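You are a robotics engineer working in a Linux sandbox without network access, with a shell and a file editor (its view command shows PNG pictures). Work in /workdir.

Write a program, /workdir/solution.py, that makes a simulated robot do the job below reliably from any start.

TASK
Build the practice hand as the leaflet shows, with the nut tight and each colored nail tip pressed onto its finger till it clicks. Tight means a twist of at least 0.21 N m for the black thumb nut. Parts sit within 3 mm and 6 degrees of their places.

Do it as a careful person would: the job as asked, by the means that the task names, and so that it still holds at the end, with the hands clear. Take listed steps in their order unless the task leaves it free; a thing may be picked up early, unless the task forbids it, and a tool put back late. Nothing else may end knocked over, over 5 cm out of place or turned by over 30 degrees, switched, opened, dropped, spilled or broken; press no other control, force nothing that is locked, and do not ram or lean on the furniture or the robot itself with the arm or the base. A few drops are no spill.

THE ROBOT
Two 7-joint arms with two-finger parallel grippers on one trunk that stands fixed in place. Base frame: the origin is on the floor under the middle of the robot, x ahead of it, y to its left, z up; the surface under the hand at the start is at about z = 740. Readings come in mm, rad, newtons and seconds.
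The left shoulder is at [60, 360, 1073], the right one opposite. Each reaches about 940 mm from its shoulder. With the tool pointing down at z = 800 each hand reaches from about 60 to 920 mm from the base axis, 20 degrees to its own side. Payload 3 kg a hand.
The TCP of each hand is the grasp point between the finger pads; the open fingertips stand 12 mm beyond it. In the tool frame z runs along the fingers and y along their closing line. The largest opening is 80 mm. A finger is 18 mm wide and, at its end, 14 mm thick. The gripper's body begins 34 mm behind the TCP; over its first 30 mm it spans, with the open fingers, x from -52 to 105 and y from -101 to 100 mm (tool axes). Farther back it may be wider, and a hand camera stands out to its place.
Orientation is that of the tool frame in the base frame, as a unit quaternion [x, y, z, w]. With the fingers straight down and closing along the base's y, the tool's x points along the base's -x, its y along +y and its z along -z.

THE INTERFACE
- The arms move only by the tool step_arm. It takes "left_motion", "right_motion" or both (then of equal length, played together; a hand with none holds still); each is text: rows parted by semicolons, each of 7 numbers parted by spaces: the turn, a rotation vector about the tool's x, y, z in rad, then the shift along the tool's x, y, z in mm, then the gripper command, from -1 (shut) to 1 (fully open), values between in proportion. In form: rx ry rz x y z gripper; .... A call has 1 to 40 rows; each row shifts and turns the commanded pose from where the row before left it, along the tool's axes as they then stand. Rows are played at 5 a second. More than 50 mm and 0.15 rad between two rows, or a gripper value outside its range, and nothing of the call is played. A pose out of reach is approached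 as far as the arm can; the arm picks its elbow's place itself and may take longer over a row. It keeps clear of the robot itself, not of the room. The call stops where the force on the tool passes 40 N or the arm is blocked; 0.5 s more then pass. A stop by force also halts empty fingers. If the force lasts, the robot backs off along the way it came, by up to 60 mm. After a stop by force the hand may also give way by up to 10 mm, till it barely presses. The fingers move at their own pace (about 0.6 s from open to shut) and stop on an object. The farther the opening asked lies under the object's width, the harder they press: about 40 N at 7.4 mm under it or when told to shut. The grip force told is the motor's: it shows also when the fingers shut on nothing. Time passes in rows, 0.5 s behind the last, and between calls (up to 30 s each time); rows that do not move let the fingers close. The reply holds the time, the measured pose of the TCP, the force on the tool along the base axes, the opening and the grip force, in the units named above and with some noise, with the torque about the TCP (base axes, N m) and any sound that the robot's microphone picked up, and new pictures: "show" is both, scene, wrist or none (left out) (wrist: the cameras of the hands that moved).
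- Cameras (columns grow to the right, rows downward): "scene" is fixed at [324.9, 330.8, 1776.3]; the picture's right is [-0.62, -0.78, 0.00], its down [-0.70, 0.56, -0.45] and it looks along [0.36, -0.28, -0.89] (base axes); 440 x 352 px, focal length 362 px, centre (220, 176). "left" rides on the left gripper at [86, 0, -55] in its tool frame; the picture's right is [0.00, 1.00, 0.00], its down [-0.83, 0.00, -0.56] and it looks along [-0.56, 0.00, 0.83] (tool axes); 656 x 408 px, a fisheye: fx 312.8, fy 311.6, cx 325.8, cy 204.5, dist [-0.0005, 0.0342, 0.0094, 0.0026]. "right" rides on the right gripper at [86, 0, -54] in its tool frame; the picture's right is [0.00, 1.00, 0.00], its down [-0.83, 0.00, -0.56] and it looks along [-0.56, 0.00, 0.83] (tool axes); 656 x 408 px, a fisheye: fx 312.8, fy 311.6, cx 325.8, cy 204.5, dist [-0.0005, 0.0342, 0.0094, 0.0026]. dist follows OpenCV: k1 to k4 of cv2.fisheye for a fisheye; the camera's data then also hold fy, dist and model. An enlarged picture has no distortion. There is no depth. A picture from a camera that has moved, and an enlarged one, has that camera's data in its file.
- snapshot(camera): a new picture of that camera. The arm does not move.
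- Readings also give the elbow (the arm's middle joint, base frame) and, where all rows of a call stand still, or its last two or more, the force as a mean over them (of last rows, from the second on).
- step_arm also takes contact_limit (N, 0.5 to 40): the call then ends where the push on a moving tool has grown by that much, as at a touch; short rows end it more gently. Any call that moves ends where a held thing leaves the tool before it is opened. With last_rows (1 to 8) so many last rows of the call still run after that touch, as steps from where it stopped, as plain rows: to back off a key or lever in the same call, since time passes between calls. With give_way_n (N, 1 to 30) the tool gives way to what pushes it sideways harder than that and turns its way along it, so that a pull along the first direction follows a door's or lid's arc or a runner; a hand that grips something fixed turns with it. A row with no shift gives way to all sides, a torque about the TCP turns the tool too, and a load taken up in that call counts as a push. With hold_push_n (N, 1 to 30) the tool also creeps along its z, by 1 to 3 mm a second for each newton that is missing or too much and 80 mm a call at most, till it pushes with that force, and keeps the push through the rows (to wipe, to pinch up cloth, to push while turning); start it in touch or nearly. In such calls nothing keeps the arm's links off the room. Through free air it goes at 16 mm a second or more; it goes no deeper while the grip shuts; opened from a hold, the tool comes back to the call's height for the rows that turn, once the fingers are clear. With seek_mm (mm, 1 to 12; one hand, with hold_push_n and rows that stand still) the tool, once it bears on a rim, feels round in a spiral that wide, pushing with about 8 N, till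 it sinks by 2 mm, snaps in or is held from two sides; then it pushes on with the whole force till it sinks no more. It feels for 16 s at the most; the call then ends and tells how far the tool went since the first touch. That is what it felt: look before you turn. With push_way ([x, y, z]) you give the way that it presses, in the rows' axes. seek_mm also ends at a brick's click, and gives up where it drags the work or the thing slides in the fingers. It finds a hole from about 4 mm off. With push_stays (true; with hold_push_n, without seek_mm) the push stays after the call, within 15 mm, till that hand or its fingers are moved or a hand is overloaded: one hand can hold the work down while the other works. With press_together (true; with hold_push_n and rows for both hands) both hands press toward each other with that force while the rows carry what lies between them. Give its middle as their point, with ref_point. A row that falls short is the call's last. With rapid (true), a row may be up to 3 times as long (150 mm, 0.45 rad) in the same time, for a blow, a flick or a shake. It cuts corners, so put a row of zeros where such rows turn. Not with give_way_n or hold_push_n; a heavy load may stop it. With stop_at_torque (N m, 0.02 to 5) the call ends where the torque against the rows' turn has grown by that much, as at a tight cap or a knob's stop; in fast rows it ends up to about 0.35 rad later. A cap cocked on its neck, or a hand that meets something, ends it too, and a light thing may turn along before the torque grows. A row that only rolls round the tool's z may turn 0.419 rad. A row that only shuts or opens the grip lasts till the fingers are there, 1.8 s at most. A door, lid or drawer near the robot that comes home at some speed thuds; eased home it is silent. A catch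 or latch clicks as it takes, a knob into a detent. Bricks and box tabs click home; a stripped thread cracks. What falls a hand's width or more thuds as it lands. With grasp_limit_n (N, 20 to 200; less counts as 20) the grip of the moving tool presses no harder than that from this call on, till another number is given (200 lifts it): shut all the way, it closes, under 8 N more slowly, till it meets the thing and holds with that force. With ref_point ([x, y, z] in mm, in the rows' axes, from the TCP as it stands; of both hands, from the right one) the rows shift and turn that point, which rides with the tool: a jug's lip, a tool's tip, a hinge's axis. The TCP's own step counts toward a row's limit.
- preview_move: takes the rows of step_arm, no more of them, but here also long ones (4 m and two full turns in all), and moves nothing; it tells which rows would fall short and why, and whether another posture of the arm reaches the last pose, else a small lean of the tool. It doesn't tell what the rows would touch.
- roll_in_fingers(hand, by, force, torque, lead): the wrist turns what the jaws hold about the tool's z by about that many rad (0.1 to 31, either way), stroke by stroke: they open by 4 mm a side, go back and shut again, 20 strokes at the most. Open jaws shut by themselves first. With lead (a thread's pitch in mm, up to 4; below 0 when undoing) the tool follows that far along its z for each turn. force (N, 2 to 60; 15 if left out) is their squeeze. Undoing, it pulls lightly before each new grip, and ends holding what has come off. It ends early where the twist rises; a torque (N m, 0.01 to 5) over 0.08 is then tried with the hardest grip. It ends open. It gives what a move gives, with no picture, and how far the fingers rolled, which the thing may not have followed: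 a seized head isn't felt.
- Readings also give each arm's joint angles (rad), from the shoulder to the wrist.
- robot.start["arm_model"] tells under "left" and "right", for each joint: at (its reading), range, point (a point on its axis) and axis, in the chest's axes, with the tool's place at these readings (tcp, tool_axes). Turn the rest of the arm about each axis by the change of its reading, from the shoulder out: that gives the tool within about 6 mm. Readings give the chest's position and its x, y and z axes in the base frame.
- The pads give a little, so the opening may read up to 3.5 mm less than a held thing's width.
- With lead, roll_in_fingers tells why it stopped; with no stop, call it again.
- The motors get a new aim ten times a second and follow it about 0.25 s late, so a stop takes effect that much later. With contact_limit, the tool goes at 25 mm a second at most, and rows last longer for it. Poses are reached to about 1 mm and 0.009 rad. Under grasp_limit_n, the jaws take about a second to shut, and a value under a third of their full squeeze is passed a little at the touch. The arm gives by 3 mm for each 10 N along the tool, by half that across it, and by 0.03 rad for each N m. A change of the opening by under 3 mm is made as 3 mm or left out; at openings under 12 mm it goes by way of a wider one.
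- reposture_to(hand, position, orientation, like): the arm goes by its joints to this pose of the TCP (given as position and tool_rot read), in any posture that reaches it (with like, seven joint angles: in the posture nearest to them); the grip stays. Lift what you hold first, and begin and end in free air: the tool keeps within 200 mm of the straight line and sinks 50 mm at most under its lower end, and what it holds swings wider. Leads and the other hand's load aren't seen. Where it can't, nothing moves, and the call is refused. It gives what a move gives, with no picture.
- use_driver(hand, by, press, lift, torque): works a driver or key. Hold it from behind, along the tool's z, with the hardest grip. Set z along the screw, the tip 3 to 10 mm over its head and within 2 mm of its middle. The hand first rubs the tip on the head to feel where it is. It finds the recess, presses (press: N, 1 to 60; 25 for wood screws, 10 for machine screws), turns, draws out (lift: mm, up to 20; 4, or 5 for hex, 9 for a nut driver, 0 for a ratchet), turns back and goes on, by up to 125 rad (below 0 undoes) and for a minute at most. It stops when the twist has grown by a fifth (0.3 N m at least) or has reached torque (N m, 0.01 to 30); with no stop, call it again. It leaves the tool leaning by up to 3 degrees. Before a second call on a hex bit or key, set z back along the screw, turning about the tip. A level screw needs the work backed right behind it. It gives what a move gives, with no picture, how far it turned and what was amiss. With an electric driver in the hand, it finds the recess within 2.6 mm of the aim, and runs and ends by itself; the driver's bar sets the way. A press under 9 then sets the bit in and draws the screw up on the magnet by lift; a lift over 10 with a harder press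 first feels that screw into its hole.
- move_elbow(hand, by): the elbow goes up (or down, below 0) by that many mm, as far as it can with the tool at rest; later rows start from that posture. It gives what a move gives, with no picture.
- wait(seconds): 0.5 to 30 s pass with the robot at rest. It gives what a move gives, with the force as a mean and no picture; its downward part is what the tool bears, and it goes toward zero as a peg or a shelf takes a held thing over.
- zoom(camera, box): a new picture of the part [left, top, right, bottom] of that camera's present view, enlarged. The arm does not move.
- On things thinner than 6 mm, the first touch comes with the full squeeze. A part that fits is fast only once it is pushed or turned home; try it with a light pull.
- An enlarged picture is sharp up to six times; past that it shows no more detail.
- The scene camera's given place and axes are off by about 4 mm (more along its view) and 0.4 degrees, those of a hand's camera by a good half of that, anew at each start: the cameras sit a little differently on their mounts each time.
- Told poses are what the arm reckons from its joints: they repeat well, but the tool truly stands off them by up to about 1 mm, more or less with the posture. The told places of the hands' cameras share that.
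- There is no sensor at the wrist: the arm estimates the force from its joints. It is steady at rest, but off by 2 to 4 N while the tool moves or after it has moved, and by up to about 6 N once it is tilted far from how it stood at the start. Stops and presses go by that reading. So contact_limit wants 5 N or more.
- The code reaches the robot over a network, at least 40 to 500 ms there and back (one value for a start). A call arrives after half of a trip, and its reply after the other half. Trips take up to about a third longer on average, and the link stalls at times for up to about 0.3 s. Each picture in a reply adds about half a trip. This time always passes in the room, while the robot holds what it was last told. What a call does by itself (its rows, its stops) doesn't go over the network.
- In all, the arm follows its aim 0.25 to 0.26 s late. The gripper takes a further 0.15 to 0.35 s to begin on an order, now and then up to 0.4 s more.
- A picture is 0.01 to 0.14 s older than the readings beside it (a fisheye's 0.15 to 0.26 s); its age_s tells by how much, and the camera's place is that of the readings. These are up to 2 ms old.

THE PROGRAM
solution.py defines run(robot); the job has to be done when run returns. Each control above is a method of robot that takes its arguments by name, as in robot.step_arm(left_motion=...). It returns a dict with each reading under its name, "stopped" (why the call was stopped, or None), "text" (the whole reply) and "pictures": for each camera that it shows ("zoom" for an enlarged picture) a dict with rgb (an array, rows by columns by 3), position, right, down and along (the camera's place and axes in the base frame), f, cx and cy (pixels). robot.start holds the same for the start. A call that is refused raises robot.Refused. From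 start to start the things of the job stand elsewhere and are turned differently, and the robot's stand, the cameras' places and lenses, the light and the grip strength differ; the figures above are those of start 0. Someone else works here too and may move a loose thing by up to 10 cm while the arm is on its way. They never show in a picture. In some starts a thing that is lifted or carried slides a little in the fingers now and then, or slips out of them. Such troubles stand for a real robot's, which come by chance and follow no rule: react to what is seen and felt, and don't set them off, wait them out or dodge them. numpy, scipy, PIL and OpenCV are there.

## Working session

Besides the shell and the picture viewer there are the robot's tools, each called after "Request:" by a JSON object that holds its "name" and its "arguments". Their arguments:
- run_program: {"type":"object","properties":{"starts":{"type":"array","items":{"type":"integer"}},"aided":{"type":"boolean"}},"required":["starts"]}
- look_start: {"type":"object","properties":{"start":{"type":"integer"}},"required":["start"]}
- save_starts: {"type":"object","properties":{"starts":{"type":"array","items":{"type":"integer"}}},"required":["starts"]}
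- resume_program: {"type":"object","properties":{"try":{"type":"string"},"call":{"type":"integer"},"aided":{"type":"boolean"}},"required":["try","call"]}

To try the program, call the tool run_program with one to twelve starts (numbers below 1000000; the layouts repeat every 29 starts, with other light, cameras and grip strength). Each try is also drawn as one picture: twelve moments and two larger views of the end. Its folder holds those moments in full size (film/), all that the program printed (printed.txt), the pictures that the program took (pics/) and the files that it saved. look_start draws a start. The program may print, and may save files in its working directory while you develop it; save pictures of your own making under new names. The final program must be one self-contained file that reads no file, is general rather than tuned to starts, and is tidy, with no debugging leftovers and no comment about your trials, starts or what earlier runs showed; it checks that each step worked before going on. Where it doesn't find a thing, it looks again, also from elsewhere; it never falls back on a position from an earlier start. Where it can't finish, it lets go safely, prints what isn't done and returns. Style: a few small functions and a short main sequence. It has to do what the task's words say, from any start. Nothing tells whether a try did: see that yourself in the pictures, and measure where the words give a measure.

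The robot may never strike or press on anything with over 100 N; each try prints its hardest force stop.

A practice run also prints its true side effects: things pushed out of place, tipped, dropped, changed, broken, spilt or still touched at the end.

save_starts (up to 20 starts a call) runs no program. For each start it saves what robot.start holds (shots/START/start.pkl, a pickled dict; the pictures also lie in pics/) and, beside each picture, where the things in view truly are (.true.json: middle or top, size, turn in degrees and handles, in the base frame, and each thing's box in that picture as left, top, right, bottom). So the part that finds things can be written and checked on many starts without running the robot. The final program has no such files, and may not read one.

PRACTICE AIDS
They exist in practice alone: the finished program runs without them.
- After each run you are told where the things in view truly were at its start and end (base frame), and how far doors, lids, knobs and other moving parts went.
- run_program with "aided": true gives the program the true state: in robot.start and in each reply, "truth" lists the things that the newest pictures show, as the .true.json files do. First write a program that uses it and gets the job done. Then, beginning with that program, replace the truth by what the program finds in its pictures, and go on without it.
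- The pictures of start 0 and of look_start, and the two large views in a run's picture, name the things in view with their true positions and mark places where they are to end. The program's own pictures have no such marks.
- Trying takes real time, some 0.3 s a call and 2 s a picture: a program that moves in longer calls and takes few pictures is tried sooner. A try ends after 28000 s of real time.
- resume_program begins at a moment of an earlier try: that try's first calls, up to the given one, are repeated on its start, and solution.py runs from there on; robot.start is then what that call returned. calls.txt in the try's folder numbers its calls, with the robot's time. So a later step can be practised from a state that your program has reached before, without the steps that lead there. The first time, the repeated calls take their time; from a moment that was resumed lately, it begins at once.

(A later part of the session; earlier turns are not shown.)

```bash
cd /workdir; ls; wc -l src/*
```

```text
after.sh
calL.pkl
calL2.pkl
dev.py
devfit.py
e1.py
ed.py
exp1.py
fing.pkl
fing2.pkl
fit2.py
fit2_stand.py
fit3.py
fit_cover.py
fit_fing.py
fit_fing2.py
fit_jaw.py
fit_nail.py
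fit_palm.py
fit_stand.py
lay.py
layouts.pkl
lg.sh
lib0.py
mk.sh
mkfinal.sh
mklay.py
mont.py
nail.pkl
nailstat.py
old
pics
pk.py
plan.py
pos8.pkl
runs
s1.txt
s2.txt
shots
simplan.py
solution.py
src
stand.pkl
start0
t1.py
t10.py
t11.py
t12.py
t13.py
t14.pkl
t14.py
t15.py
t2.py
t3.py
t4.py
t5.py
t6.py
t7.py
t8.py
t9.py
tools.py
track.py
v
vv.py
   61 src/a_base.py
  209 src/b_shapes.py
  177 src/c_fit.py
   57 src/d_spot.py
  130 src/e_arm.py
  272 src/f_bench.py
  332 src/g_pick.py
  137 src/h_build.py
   60 src/i_main.py
   62 src/x_hooks.py
   12 src/y_exp.py
   20 src/y_fault.py
    6 src/y_full.py
 1535 total
```

```bash
cd /workdir; cat src/a_base.py src/b_shapes.py src/c_fit.py
```

```text
"""Builds the practice hand: palm, five fingers, cover, nut and five nail tips.

Lengths are in mm and angles in degrees.  A pose is a 4x4 matrix.  The pose of a gripper is kept with z up
and x pointing from its camera to its jaws, so that the identity means "straight down, camera on the near side".
"""
from collections import Counter
from contextlib import suppress
from copy import copy
from dataclasses import dataclass, field
from functools import cached_property
from itertools import islice, product

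import cv2
import numpy as np
from numpy.linalg import inv, norm
from scipy.sparse.csgraph import dijkstra
from scipy.spatial import ConvexHull, KDTree, distance_matrix
from scipy.spatial.transform import Rotation


class Failed(Exception):
    """A step that cannot be finished."""


class Lost(Exception):
    """A part is not, or no longer, where it was taken to be; a pose after the reason tells where to look for it."""


# ---------------------------------------------------------------- poses

def frame(x=0, y=0, z=0, rx=0, ry=0, rz=0):
    """The pose made of a shift and a rotation vector."""
    pose = np.eye(4)
    pose[:3, :3] = Rotation.from_rotvec([rx, ry, rz], degrees=True).as_matrix()
    pose[:3, 3] = x, y, z
    return pose


def vector(pose):
    """The six numbers that frame() makes this pose from."""
    return np.r_[pose[:3, 3], Rotation.from_matrix(pose[:3, :3]).as_rotvec(degrees=True)]


def apply(pose, points):
    return np.asarray(points, float) @ pose[:3, :3].T + pose[:3, 3]


def heading(pose):
    return np.degrees(np.arctan2(pose[1, 0] - pose[0, 1], pose[0, 0] + pose[1, 1]))


def wrap(angle):
    return (angle + 180) % 360 - 180


def raised(pose, by):
    return frame(z=by) @ pose


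TOOL = frame(ry=180)
CAMERA = np.array([[0, .8269, .5623, -85.6], [1, 0, 0, 0], [0, .5623, -.8269, 54.5], [0, 0, 0, 1]])


# ---------------------------------------------------------------- shapes (z = 0 is a part's underside)

@dataclass
class Finger:
    colour: str     # of its T and of its slot's floor
    nail: str       # colour of the nail tip that it gets
    slot: tuple     # x, y and direction of its slot's mouth in the palm
    splay: float    # angle between its T and its body
    length: float
    radius: float

    @property
    def peg(self):
        return 3.3 - self.length


FINGERS = {
    'index': Finger('blue', 'red', (-46, 31.5, 0), -22, 65.7, 8.7),
    'thumb': Finger('white', 'teal', (-6, 43, -90), 32, 51.9, 9.3),
    'little': Finger('black', 'orange', (-46, -31.5, 0), 27, 53.9, 8.0),
    'ring': Finger('yellow', 'purple', (-46, -10.5, 0), 10, 67.7, 8.7),
    'middle': Finger('green', 'pink', (-46, 10.5, 0), -6, 73.9, 8.7),
}
NAILS = {finger.nail: name for name, finger in FINGERS.items()}
PALM_TOP, COVER_TOP, NUT_HEIGHT, STUD_TOP, PAD_TOP, NAIL_BED = 18, 31, 16, 43.5, 4.5, 12.5
STAND_HEIGHT, POST_HEIGHT = 22, 18.2


@dataclass
class Shape:
    lines: list = field(default_factory=list)    # polylines along sharp edges
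    solids: list = field(default_factory=list)   # convex pieces whose outlines show
    blocks: list = field(default_factory=list)   # convex pieces that only hide things
    marks: list = field(default_factory=list)    # (colour, points): how it looks from above

    def __post_init__(self):
        self.hulls = [ConvexHull(piece) for piece in self.solids + self.blocks]

    @cached_property
    def cloud(self):
        """Points all over the surface, to keep the gripper away from."""
        points = []
        for hull in self.hulls:
            step = max(3, np.ptp(hull.points, axis=0).max() / 30)
            for triangle in hull.points[hull.simplices]:
                n = int(np.ptp(triangle, axis=0).max() / step) + 1
                points.append(np.array([(a, b, n - a - b) for a in range(n + 1) for b in range(n + 1 - a)]) @ triangle / n)
        points = np.vstack(points)
        return points[np.unique(np.round(points / 2), axis=0, return_index=True)[1]]

    @cached_property
    def middle(self):
        return (self.cloud.min(0) + self.cloud.max(0)) / 2

    def rolled(self, angle):
        """The turn about its long axis."""
        return frame(z=self.middle[2], rx=angle) @ frame(z=-self.middle[2])


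def level(xy, z):
    return np.c_[np.array(xy, float), np.full(len(xy), z)]


def circle(x, radius, z, n=32):
    turn = np.linspace(0, 2 * np.pi, n + 1)
    return level(np.c_[x + radius * np.cos(turn), radius * np.sin(turn)], z)


def lathe(x, *profile):
    return np.vstack([circle(x, radius, z) for radius, z in profile])


def box(xs, ys, zs, radius=0):
    """Corners of a box, rounded off if a radius is given."""
    arc = np.radians([0, 30, 60, 90])
    ball = np.array([[np.cos(a) * np.cos(b), np.cos(a) * np.sin(b), np.sin(a)] for a in arc for b in arc])
    corners = zip(product(xs, ys, zs), product((-1, 1), repeat=3))
    return np.unique(np.vstack([corner + radius * (ball - 1) * side for corner, side in corners]), axis=0)


def grid(xs, ys, z, step):
    return level(list(product(*(np.linspace(a, b, int(abs(b - a) / step) + 2) for a, b in (xs, ys)))), z)


def section(x, half_width, middle, half_height, squareness, arc):
    turn = np.radians(np.arange(0, arc + 1, 15))
    y, z = (np.sign(v) * abs(v) ** squareness for v in (np.cos(turn), np.sin(turn)))
    return np.c_[np.full(len(turn), x), half_width * y, middle + half_height * z]


def tee(start, play):
    """Outline of a finger's T, or with some play of its slot."""
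    side = [(start, 4 + play), (9 - play, 4 + play), (9 - play, 7 + play), (18 + play, 7 + play)]
    return side + [(x, -y) for x, y in side[::-1]]


def slot_pose(name):
    x, y, turn = FINGERS[name].slot
    return frame(x, y, rz=turn)


PALM_BODY = np.array([(22, 25.5), (12.5, 41), (9, 43), (-42, 43), (-45, 42.3), (-46, 40), (-46, -40), (-45, -42.3),
                      (-42, -43), (-20, -43), (1, -39.6), (4.5, -38.4), (21.5, -25.5)])
PALM_WRIST = np.array([(22, -25), (50.5, -25), (53.3, -23.7), (54, -21), (54, 21), (53.3, 23.7), (50.5, 25), (22, 25)])


def slab(*profile):
    """The two convex halves of the palm's outline, drawn in by (inset, z)."""
    halves = [PALM_BODY, np.vstack([PALM_WRIST, [(5, 25), (5, -25)]])]
    return [np.vstack([level(xy - inset * (2 * xy - xy.min(0) - xy.max(0)) / np.ptp(xy, axis=0), z)
                       for inset, z in profile]) for xy in halves]


def slab_marks(z):
    inner = np.vstack([grid((-20, 6), (-30, 16), z, 14), grid((20, 47), (-18, 18), z, 20), [(-22, 36, z), (7, 36, z)]])
    outer = [(30, 37), (45, 37), (30, -37), (45, -37), (66, 12), (66, -12), (-58, 30), (-58, 0), (-58, -30),
             (-30, 55), (0, 55), (-30, -55), (0, -52)]
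    return [('skin', inner), ('table', level(outer, z))]


def palm_shape():
    slots = {name: apply(slot_pose(name), level(tee(0, .45), PALM_TOP)) for name in FINGERS}
    order = [slots[name] for name in ('index', 'middle', 'ring', 'little')]
    body, wrist = level(PALM_BODY, PALM_TOP), level(PALM_WRIST, PALM_TOP)
    outline = np.vstack([body[:3], slots['thumb'], body[3:6], *order, body[6:], wrist])
    floors = np.array([apply(slot_pose(name), (13, 0, 13)) for name in FINGERS])
    return Shape(lines=[outline, circle(0, 4.4, PALM_TOP), circle(34, 4, PALM_TOP)],
                 blocks=slab((3, 0), (1, 8), (1, PALM_TOP - 1)), marks=slab_marks(13) + [('not skin', floors)])


def cover_shape():
    top = COVER_TOP - PALM_TOP
    floors = np.array([apply(slot_pose(name), (13, 0, 8)) for name in FINGERS])
    return Shape(lines=[circle(0, 4.4, top), circle(34, 4, top)], marks=slab_marks(8) + [('skin', floors)],
                 solids=slab((0, 0), (0, 4.5), (1.1, 8), (3.6, 11), (7, top)))


def finger_shape(finger):
    turn, n = frame(rz=-finger.splay), finger.length
    stations = [0, 1.5, 6, .25 * n, .385 * n, .53 * n, n - 22, n - 17.5, n - 5.7, n - 1.5, n]
    widths = [.71, .91, 1, .96, 1.01, .91, .93, .86, .83, .65, .41]
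    tops = [12.5, 15.5, 17.7, 16.6, 17.6, 15.8, 15.5, NAIL_BED, NAIL_BED, 11, 9]
    bottoms = [0] * 9 + [.8, 3.7]
    rings = [section(-5 - x, w * finger.radius, (top + low) / 2, (top - low) / 2, .75, 345)
             for x, w, top, low in zip(stations, widths, tops, bottoms)]
    body = [np.vstack(rings[a:b + 1]) for a, b in ((0, 3), (3, 5), (5, 7), (7, 10))]
    peg, foot = lathe(finger.peg, (2.2, NAIL_BED), (2.2, 15.4), (1.5, 16.4)), lathe(-2 - n, (3.5, 0), (4, 6))
    beside = np.vstack([grid((-n, -10), (-20, 20), 9, 41), [(-n - 16, 0, 9)]])
    return Shape(lines=[apply(turn, level(tee(1, 0), 13.6))],
                 solids=body + [peg, foot, apply(turn, box((9, 18), (-7, 7), (7.5, 13.6)))],
                 blocks=[apply(turn, box((0, 17), (-4, 4), (7.5, 13.6)))],
                 marks=[('skin', grid((-n + 2, -10), (-3, 3), 9, 10)), ('table', beside),
                        (finger.colour, apply(turn, grid((8, 15), (-2.5, 2.5), 9, 4)))])


def nail_shape(colour):
    """The origin is the socket's mouth; the pointed end lies toward -x."""
    stations = [(7.4, 5.45, 5.15), (5.9, 7.5, 7.1), (0, 7.85, 7.65), (-8.9, 7.75, 7.4), (-15.3, 6.1, 5.7), (-19.1, 3.15, 3.6),
                (-20.35, .7, 2.1)]
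    rim = [(x, w) for x, w, _ in stations]
    return Shape(lines=[circle(0, 2.45, 0), level(rim + [(x, -w) for x, w in rim[::-1]] + rim[:1], 0)],
                 solids=[np.vstack([section(x, w, 0, top, .6, 180) for x, w, top in stations])],
                 marks=[(colour, grid((-14, 4), (-4, 4), 4, 5)),
                        ('not ' + colour, np.vstack([grid((-15, 3), (-14, 14), 4, 29), [(-28, 0, 4), (15, 0, 4)]]))])


def nut_shape():
    return Shape(lines=[circle(0, 4.35, NUT_HEIGHT), circle(0, 15, NUT_HEIGHT)],
                 solids=[lathe(0, (15, 0), (15.8, 1), (15.8, NUT_HEIGHT - 1), (15, NUT_HEIGHT))],
                 marks=[('black', circle(0, 10, 8, 12)), ('table', circle(0, 28, 8, 12))])


def stand_shape():
    """The origin is the stud's foot on the block; x points to the wrist and y to the thumb."""
    rests = [((-128, -72), (-72, 72)), ((-54.1, -14), (65.9, 104.1))]
    plate = np.vstack([grid((-60, 50), (-70, -40), 0, 35), grid((5, 50), (45, 98), 0, 35), [(-105, 95, 0)]])
    return Shape(solids=[lathe(0, (3.8, 0), (3.97, STUD_TOP - 1.4), (2.95, STUD_TOP)),
                         lathe(34, (3.5, 0), (3.5, 26), (2.3, 27.5)), box((-134, 62), (-84, 112), (-30, -11.8), 3.4),
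                         *(box(xs, ys, (-20, PAD_TOP), 3.6) for xs, ys in rests)],
                 blocks=[box((-26, 46), (-20, 20), (-12, 0)), box((-136, 64), (-86, 114), (-32, -21))],
                 marks=[('black', grid((-121, -79), (-64, 64), 0, 30)), ('black', grid((-46, -22), (74, 96), 0, 15)),
                        ('white', plate)])


def leaflet_shape():
    """The origin is the middle of the foot of the sheet, which leans back toward +x."""
    rim = np.array([(145, 210, 260), (0, 210, 0), (0, -210, 0), (145, -210, 260)])
    ahead = np.vstack([grid((-16, -12), (-200, 200), 0, 50), grid((-8, 4), (-228, 228), 0, 500)])
    return Shape(lines=[rim], blocks=[np.vstack([rim + (2, 0, 0), [(193, 210, 0), (193, -210, 0)]])],
                 marks=[('white', grid((8, 20), (-190, 190), 0, 40)), ('table', ahead)])


def jaws_shape(opening):
    """The black pads' edges and the white fingers behind them, in the gripper's frame."""
    lines, blocks = [], []
    for side in (1, -1):
        place = frame(y=side * opening / 2) @ np.diag([1, side, 1, 1])
        lines += [apply(place, line) for line in JAW_LINES]
        blocks += [apply(place, box((-8.4, 8.4), (0, 14), (-9.5, 5.3))),
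                   apply(place, np.vstack([box((-9, 9), (10.5, 15), (3, 5)), box((-10, 10), (24, 38), (27, 40))]))]
    return Shape(lines=lines, blocks=blocks)


JAW_LINES = [[(-8.85, 9.6, 5.6), (-8.4, 9, -9.9), (-8.4, 1.5, -9.9)], [(8.85, 1, 5.6), (8.85, 8, 5.6), (-8.85, 8.45, 5.6)]]
SHAPES = {'leaflet': leaflet_shape(), 'stand': stand_shape(), 'palm': palm_shape(), 'cover': cover_shape(), 'nut': nut_shape(),
          **{name: finger_shape(finger) for name, finger in FINGERS.items()},
          **{colour: nail_shape(colour) for colour in NAILS}}


# ---------------------------------------------------------------- fitting shapes to pictures

@dataclass(eq=False)
class Body:
    shape: Shape
    pose: np.ndarray
    doubt: tuple = (0,) * 6   # how far the pose may be off, along and about its own axes
    support: float = 0        # share of its edges that the last fit found in the pictures


class View:
    """A picture from a hand's camera, which sits on the gripper as the body `mount` says."""

    def __init__(self, picture, tcp, mount):
        self.picture, self.mount = picture, mount
        axes = np.column_stack([picture[axis] for axis in ('right', 'down', 'along')])
        self.gripper = frame(*tcp)
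        self.gripper[:3, :3] = Rotation.from_matrix(axes @ CAMERA[:3, :3].T).as_matrix()
        self.rgb = cv2.GaussianBlur(np.asarray(picture['rgb'], np.float32), (0, 0), 1)
        self.image = 1.6 * self.rgb - self.rgb.mean(2, keepdims=True)   # makes more of hue than of shadows
        self.colours = {}

    @property
    def camera(self):
        return self.gripper @ self.mount.pose

    def pixels(self, points):
        return project(self.picture, apply(inv(self.camera), points))

    def inside(self, pixels):
        return np.all((pixels > 6) & (pixels < np.array(self.image.shape[1::-1]) - 7), axis=-1)


def project(lens, points):
    """Pixels of points given in the camera's frame."""
    flat = points[..., :2] / np.maximum(points[..., 2:], 1)
    if lens.get('model') == 'fisheye':
        radius = norm(flat, axis=-1, keepdims=True) + 1e-9
        angle = np.arctan(radius)
        flat = flat / radius * angle * np.polyval([*lens['dist'][::-1], 1], angle ** 2)
    return flat * (lens['f'], lens.get('fy', lens['f'])) + (lens['cx'] - .5, lens['cy'] - .5)


def hidden(points, eye, hull, margin):
    """Which points the convex hull, grown by the margin, hides from the eye."""
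    height = points @ hull.equations[:, :3].T + hull.equations[:, 3] - margin
    slope = (eye - points) @ hull.equations[:, :3].T
    crossing = -height / np.where(abs(slope) < 1e-9, 1e-9, slope)
    return np.where(slope < 0, crossing, 0).max(1).clip(0) < np.where(slope >= 0, crossing, 1).min(1).clip(None, 1)


def edges(view, body, bodies):
    """Points along the body's visible edges and the edges' directions, in the body's frame."""
    eye = (inv(body.pose) @ view.camera)[:3, 3]
    pieces = [np.stack([line[:-1], line[1:]], 1) for line in body.shape.lines]
    for hull in body.shape.hulls[:len(body.shape.solids)]:
        lit = hull.equations @ [*eye, 1] > 0
        face, k = np.nonzero(lit[:, None] & ~lit[hull.neighbors])
        pieces.append(hull.points[np.c_[hull.simplices[face, k - 1], hull.simplices[face, k - 2]]])
    ends = np.vstack(pieces)
    owner = np.repeat(np.arange(len(pieces)) - len(body.shape.lines), [len(piece) for piece in pieces])
    along = ends[:, 1] - ends[:, 0]
    span = norm(along, axis=1) / norm(ends.mean(1) - eye, axis=1) * view.picture['f'] + 1e-9
    marks = np.arange(3, span.sum(), 6)
    k = np.searchsorted(span.cumsum(), marks)
    points = ends[k, 1] - along[k] * ((span.cumsum()[k] - marks) / span[k])[:, None]
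    seen = view.inside(view.pixels(apply(body.pose, points)))
    for other in bodies:
        across = inv(other.pose) @ body.pose
        for index, hull in enumerate(other.shape.hulls):
            own = (owner[k][seen, None] < 0) | (owner[k][seen, None] == index)
            margin = np.where(own, -.3, .1) if other is body else .7
            seen[seen] = ~hidden(apply(across, points[seen]), apply(across, eye), hull, margin)
    return points[seen], along[k][seen] / norm(along[k][seen], axis=1, keepdims=True)


def normals(view, body, points, along):
    pixels = view.pixels(apply(body.pose, points))
    way = view.pixels(apply(body.pose, points + .01 * along)) - pixels
    return pixels, way[:, ::-1] * (-1, 1) / (norm(way, axis=1, keepdims=True) + 1e-12)


def sensitivity(view, pose, points):
    """How the pixels of points given in this pose's frame move with each of the pose's six numbers."""
    still = view.pixels(apply(pose, points))
    return np.stack([view.pixels(apply(pose @ frame(*step), points)) - still for step in np.eye(6) * .01], 2) / .01


def nearest_edges(view, pixels, normal, reach):
    """How far along each normal the picture has an edge; nan where it has none."""
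    steps = np.arange(-reach - 2, reach + 3)
    strip = pixels[:, None] + normal[:, None] * steps[:, None]
    sideways = 2 * (normal[:, ::-1] * (-1, 1))[:, None]
    colour = sum(cv2.remap(view.image, (strip + k * sideways).astype(np.float32), None, cv2.INTER_LINEAR,
                           borderMode=cv2.BORDER_REPLICATE) for k in (-1, 0, 1)) / 3
    slope = norm(colour[:, 2:] - colour[:, :-2], axis=2) / 2
    peak = (slope[:, 1:-1] >= slope[:, 2:]) & (slope[:, 1:-1] >= slope[:, :-2])
    merit = np.sqrt(slope[:, 1:-1]) * peak * np.exp(-.5 * (steps[2:-2] / reach) ** 2)
    best = merit.argmax(1)
    a, b, c = (slope[np.arange(len(best)), best + k] for k in range(3))
    offset = best - reach + np.clip(.5 * (a - c) / (a - 2 * b + c - 1e-9), -.5, .5)
    return np.where((merit.max(1) > 0) & (b > 1), offset, np.nan)


def search(view, body, bodies):
    """Moves the body, within its doubt, to where its edges lie best along the picture's."""
    slope = cv2.Sobel(view.image, -1, 1, 0) / 8 + 1j * cv2.Sobel(view.image, -1, 0, 1) / 8
    grain = (slope ** 2).sum(2)
    grain = np.dstack([grain.real, grain.imag]) / (abs(grain)[..., None] + 9)
    dice = np.random.default_rng(0)
    for share in (1, .4, .15):
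        points, along = edges(view, body, bodies)
        if len(points) < 10:
            return
        keep = slice(None, None, len(points) // 250 + 1)
        pixels, normal = normals(view, body, points[keep], along[keep])
        tries = dice.normal(size=(4000, 6)) * body.doubt * share
        tries[0] = 0
        moves = np.einsum('pik,tk->tpi', sensitivity(view, body.pose, points[keep]), tries)
        blurred = cv2.GaussianBlur(grain, (0, 0), np.clip(moves.std() / 5, 1.5, 8))
        found = cv2.remap(blurred, (pixels + moves).astype(np.float32), None, cv2.INTER_LINEAR)
        wanted = (normal @ (1, 1j)) ** 2
        merit = found[..., 0] @ wanted.real + found[..., 1] @ wanted.imag
        body.pose = body.pose @ frame(*tries[merit.argmax()])


def match(view, body, bodies, reach):
    """Linear equations for the body's pose and the camera's mount, in mm, with weights and the share that agrees."""
    points, along = edges(view, body, bodies)
    if len(points) < 10:
        return np.zeros((0, 12)), np.zeros(0), 1
    pixels, normal = normals(view, body, points, along)
    offset = nearest_edges(view, pixels, normal, reach)
    seen = apply(inv(view.camera) @ body.pose, points)
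    moves = np.dstack([sensitivity(view, body.pose, points), -sensitivity(view, view.camera, seen)])
    mm = norm(seen, axis=1) / view.picture['f']
    return np.einsum('pi,pik->pk', normal, moves) * mm[:, None], offset * mm, mm.mean()


def fit(scenes, expected):
    """Refines all doubtful bodies in scenes of (view, bodies); expected holds their likely poses."""
    column = {body: slice(6 * k, 6 * k + 6) for k, body in enumerate(expected)}
    doubt = np.concatenate([body.doubt for body in expected]) + 1e-4
    for reach in (8, 5, 3, 3):
        rows, offsets, scales, weights, agree = [], [], [], [], {body: [] for body in expected}
        for view, bodies in scenes:
            for body in bodies:
                if body in expected or view.mount in expected:
                    moves, offset, mm = match(view, body, bodies, reach)
                    found = np.isfinite(offset)
                    rows.append(np.zeros((found.sum(), len(doubt))))
                    for owner, part in ((body, moves[found, :6]), (view.mount, moves[found, 6:])):
                        if owner in expected:
                            rows[-1][:, column[owner]] = part
                    offsets.append(offset[found])
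                    scales.append(np.full(found.sum(), max(reach / 4 * mm, .15)))
                    weights.append(np.full(found.sum(), 1500 / max(len(offset), 60)))
                    agree.get(body, []).extend(abs(offset) < max(1.2 * mm, .3))
        rows, offsets, scales, weights = map(np.concatenate, (rows, offsets, scales, weights))
        pull = np.concatenate([vector(inv(body.pose) @ pose) for body, pose in expected.items()])
        step = np.zeros(len(doubt))
        for _ in range(5):
            trusted = rows.T * (weights / (1 + ((offsets - rows @ step) / scales) ** 2))
            step = np.linalg.solve(trusted @ rows + np.diag(doubt ** -2), trusted @ offsets + pull / doubt ** 2)
        for body in expected:
            body.pose = body.pose @ frame(*step[column[body]])
            body.support = np.mean(agree[body]) if len(agree[body]) >= 20 else 0


def locate(view, bodies):
    """Finds the doubtful ones among the bodies in one picture; the others only hide things."""
    expected = {body: body.pose for body in bodies if any(body.doubt)}
    for body in expected:
        search(view, body, bodies)
    fit([(view, bodies)], expected)
```

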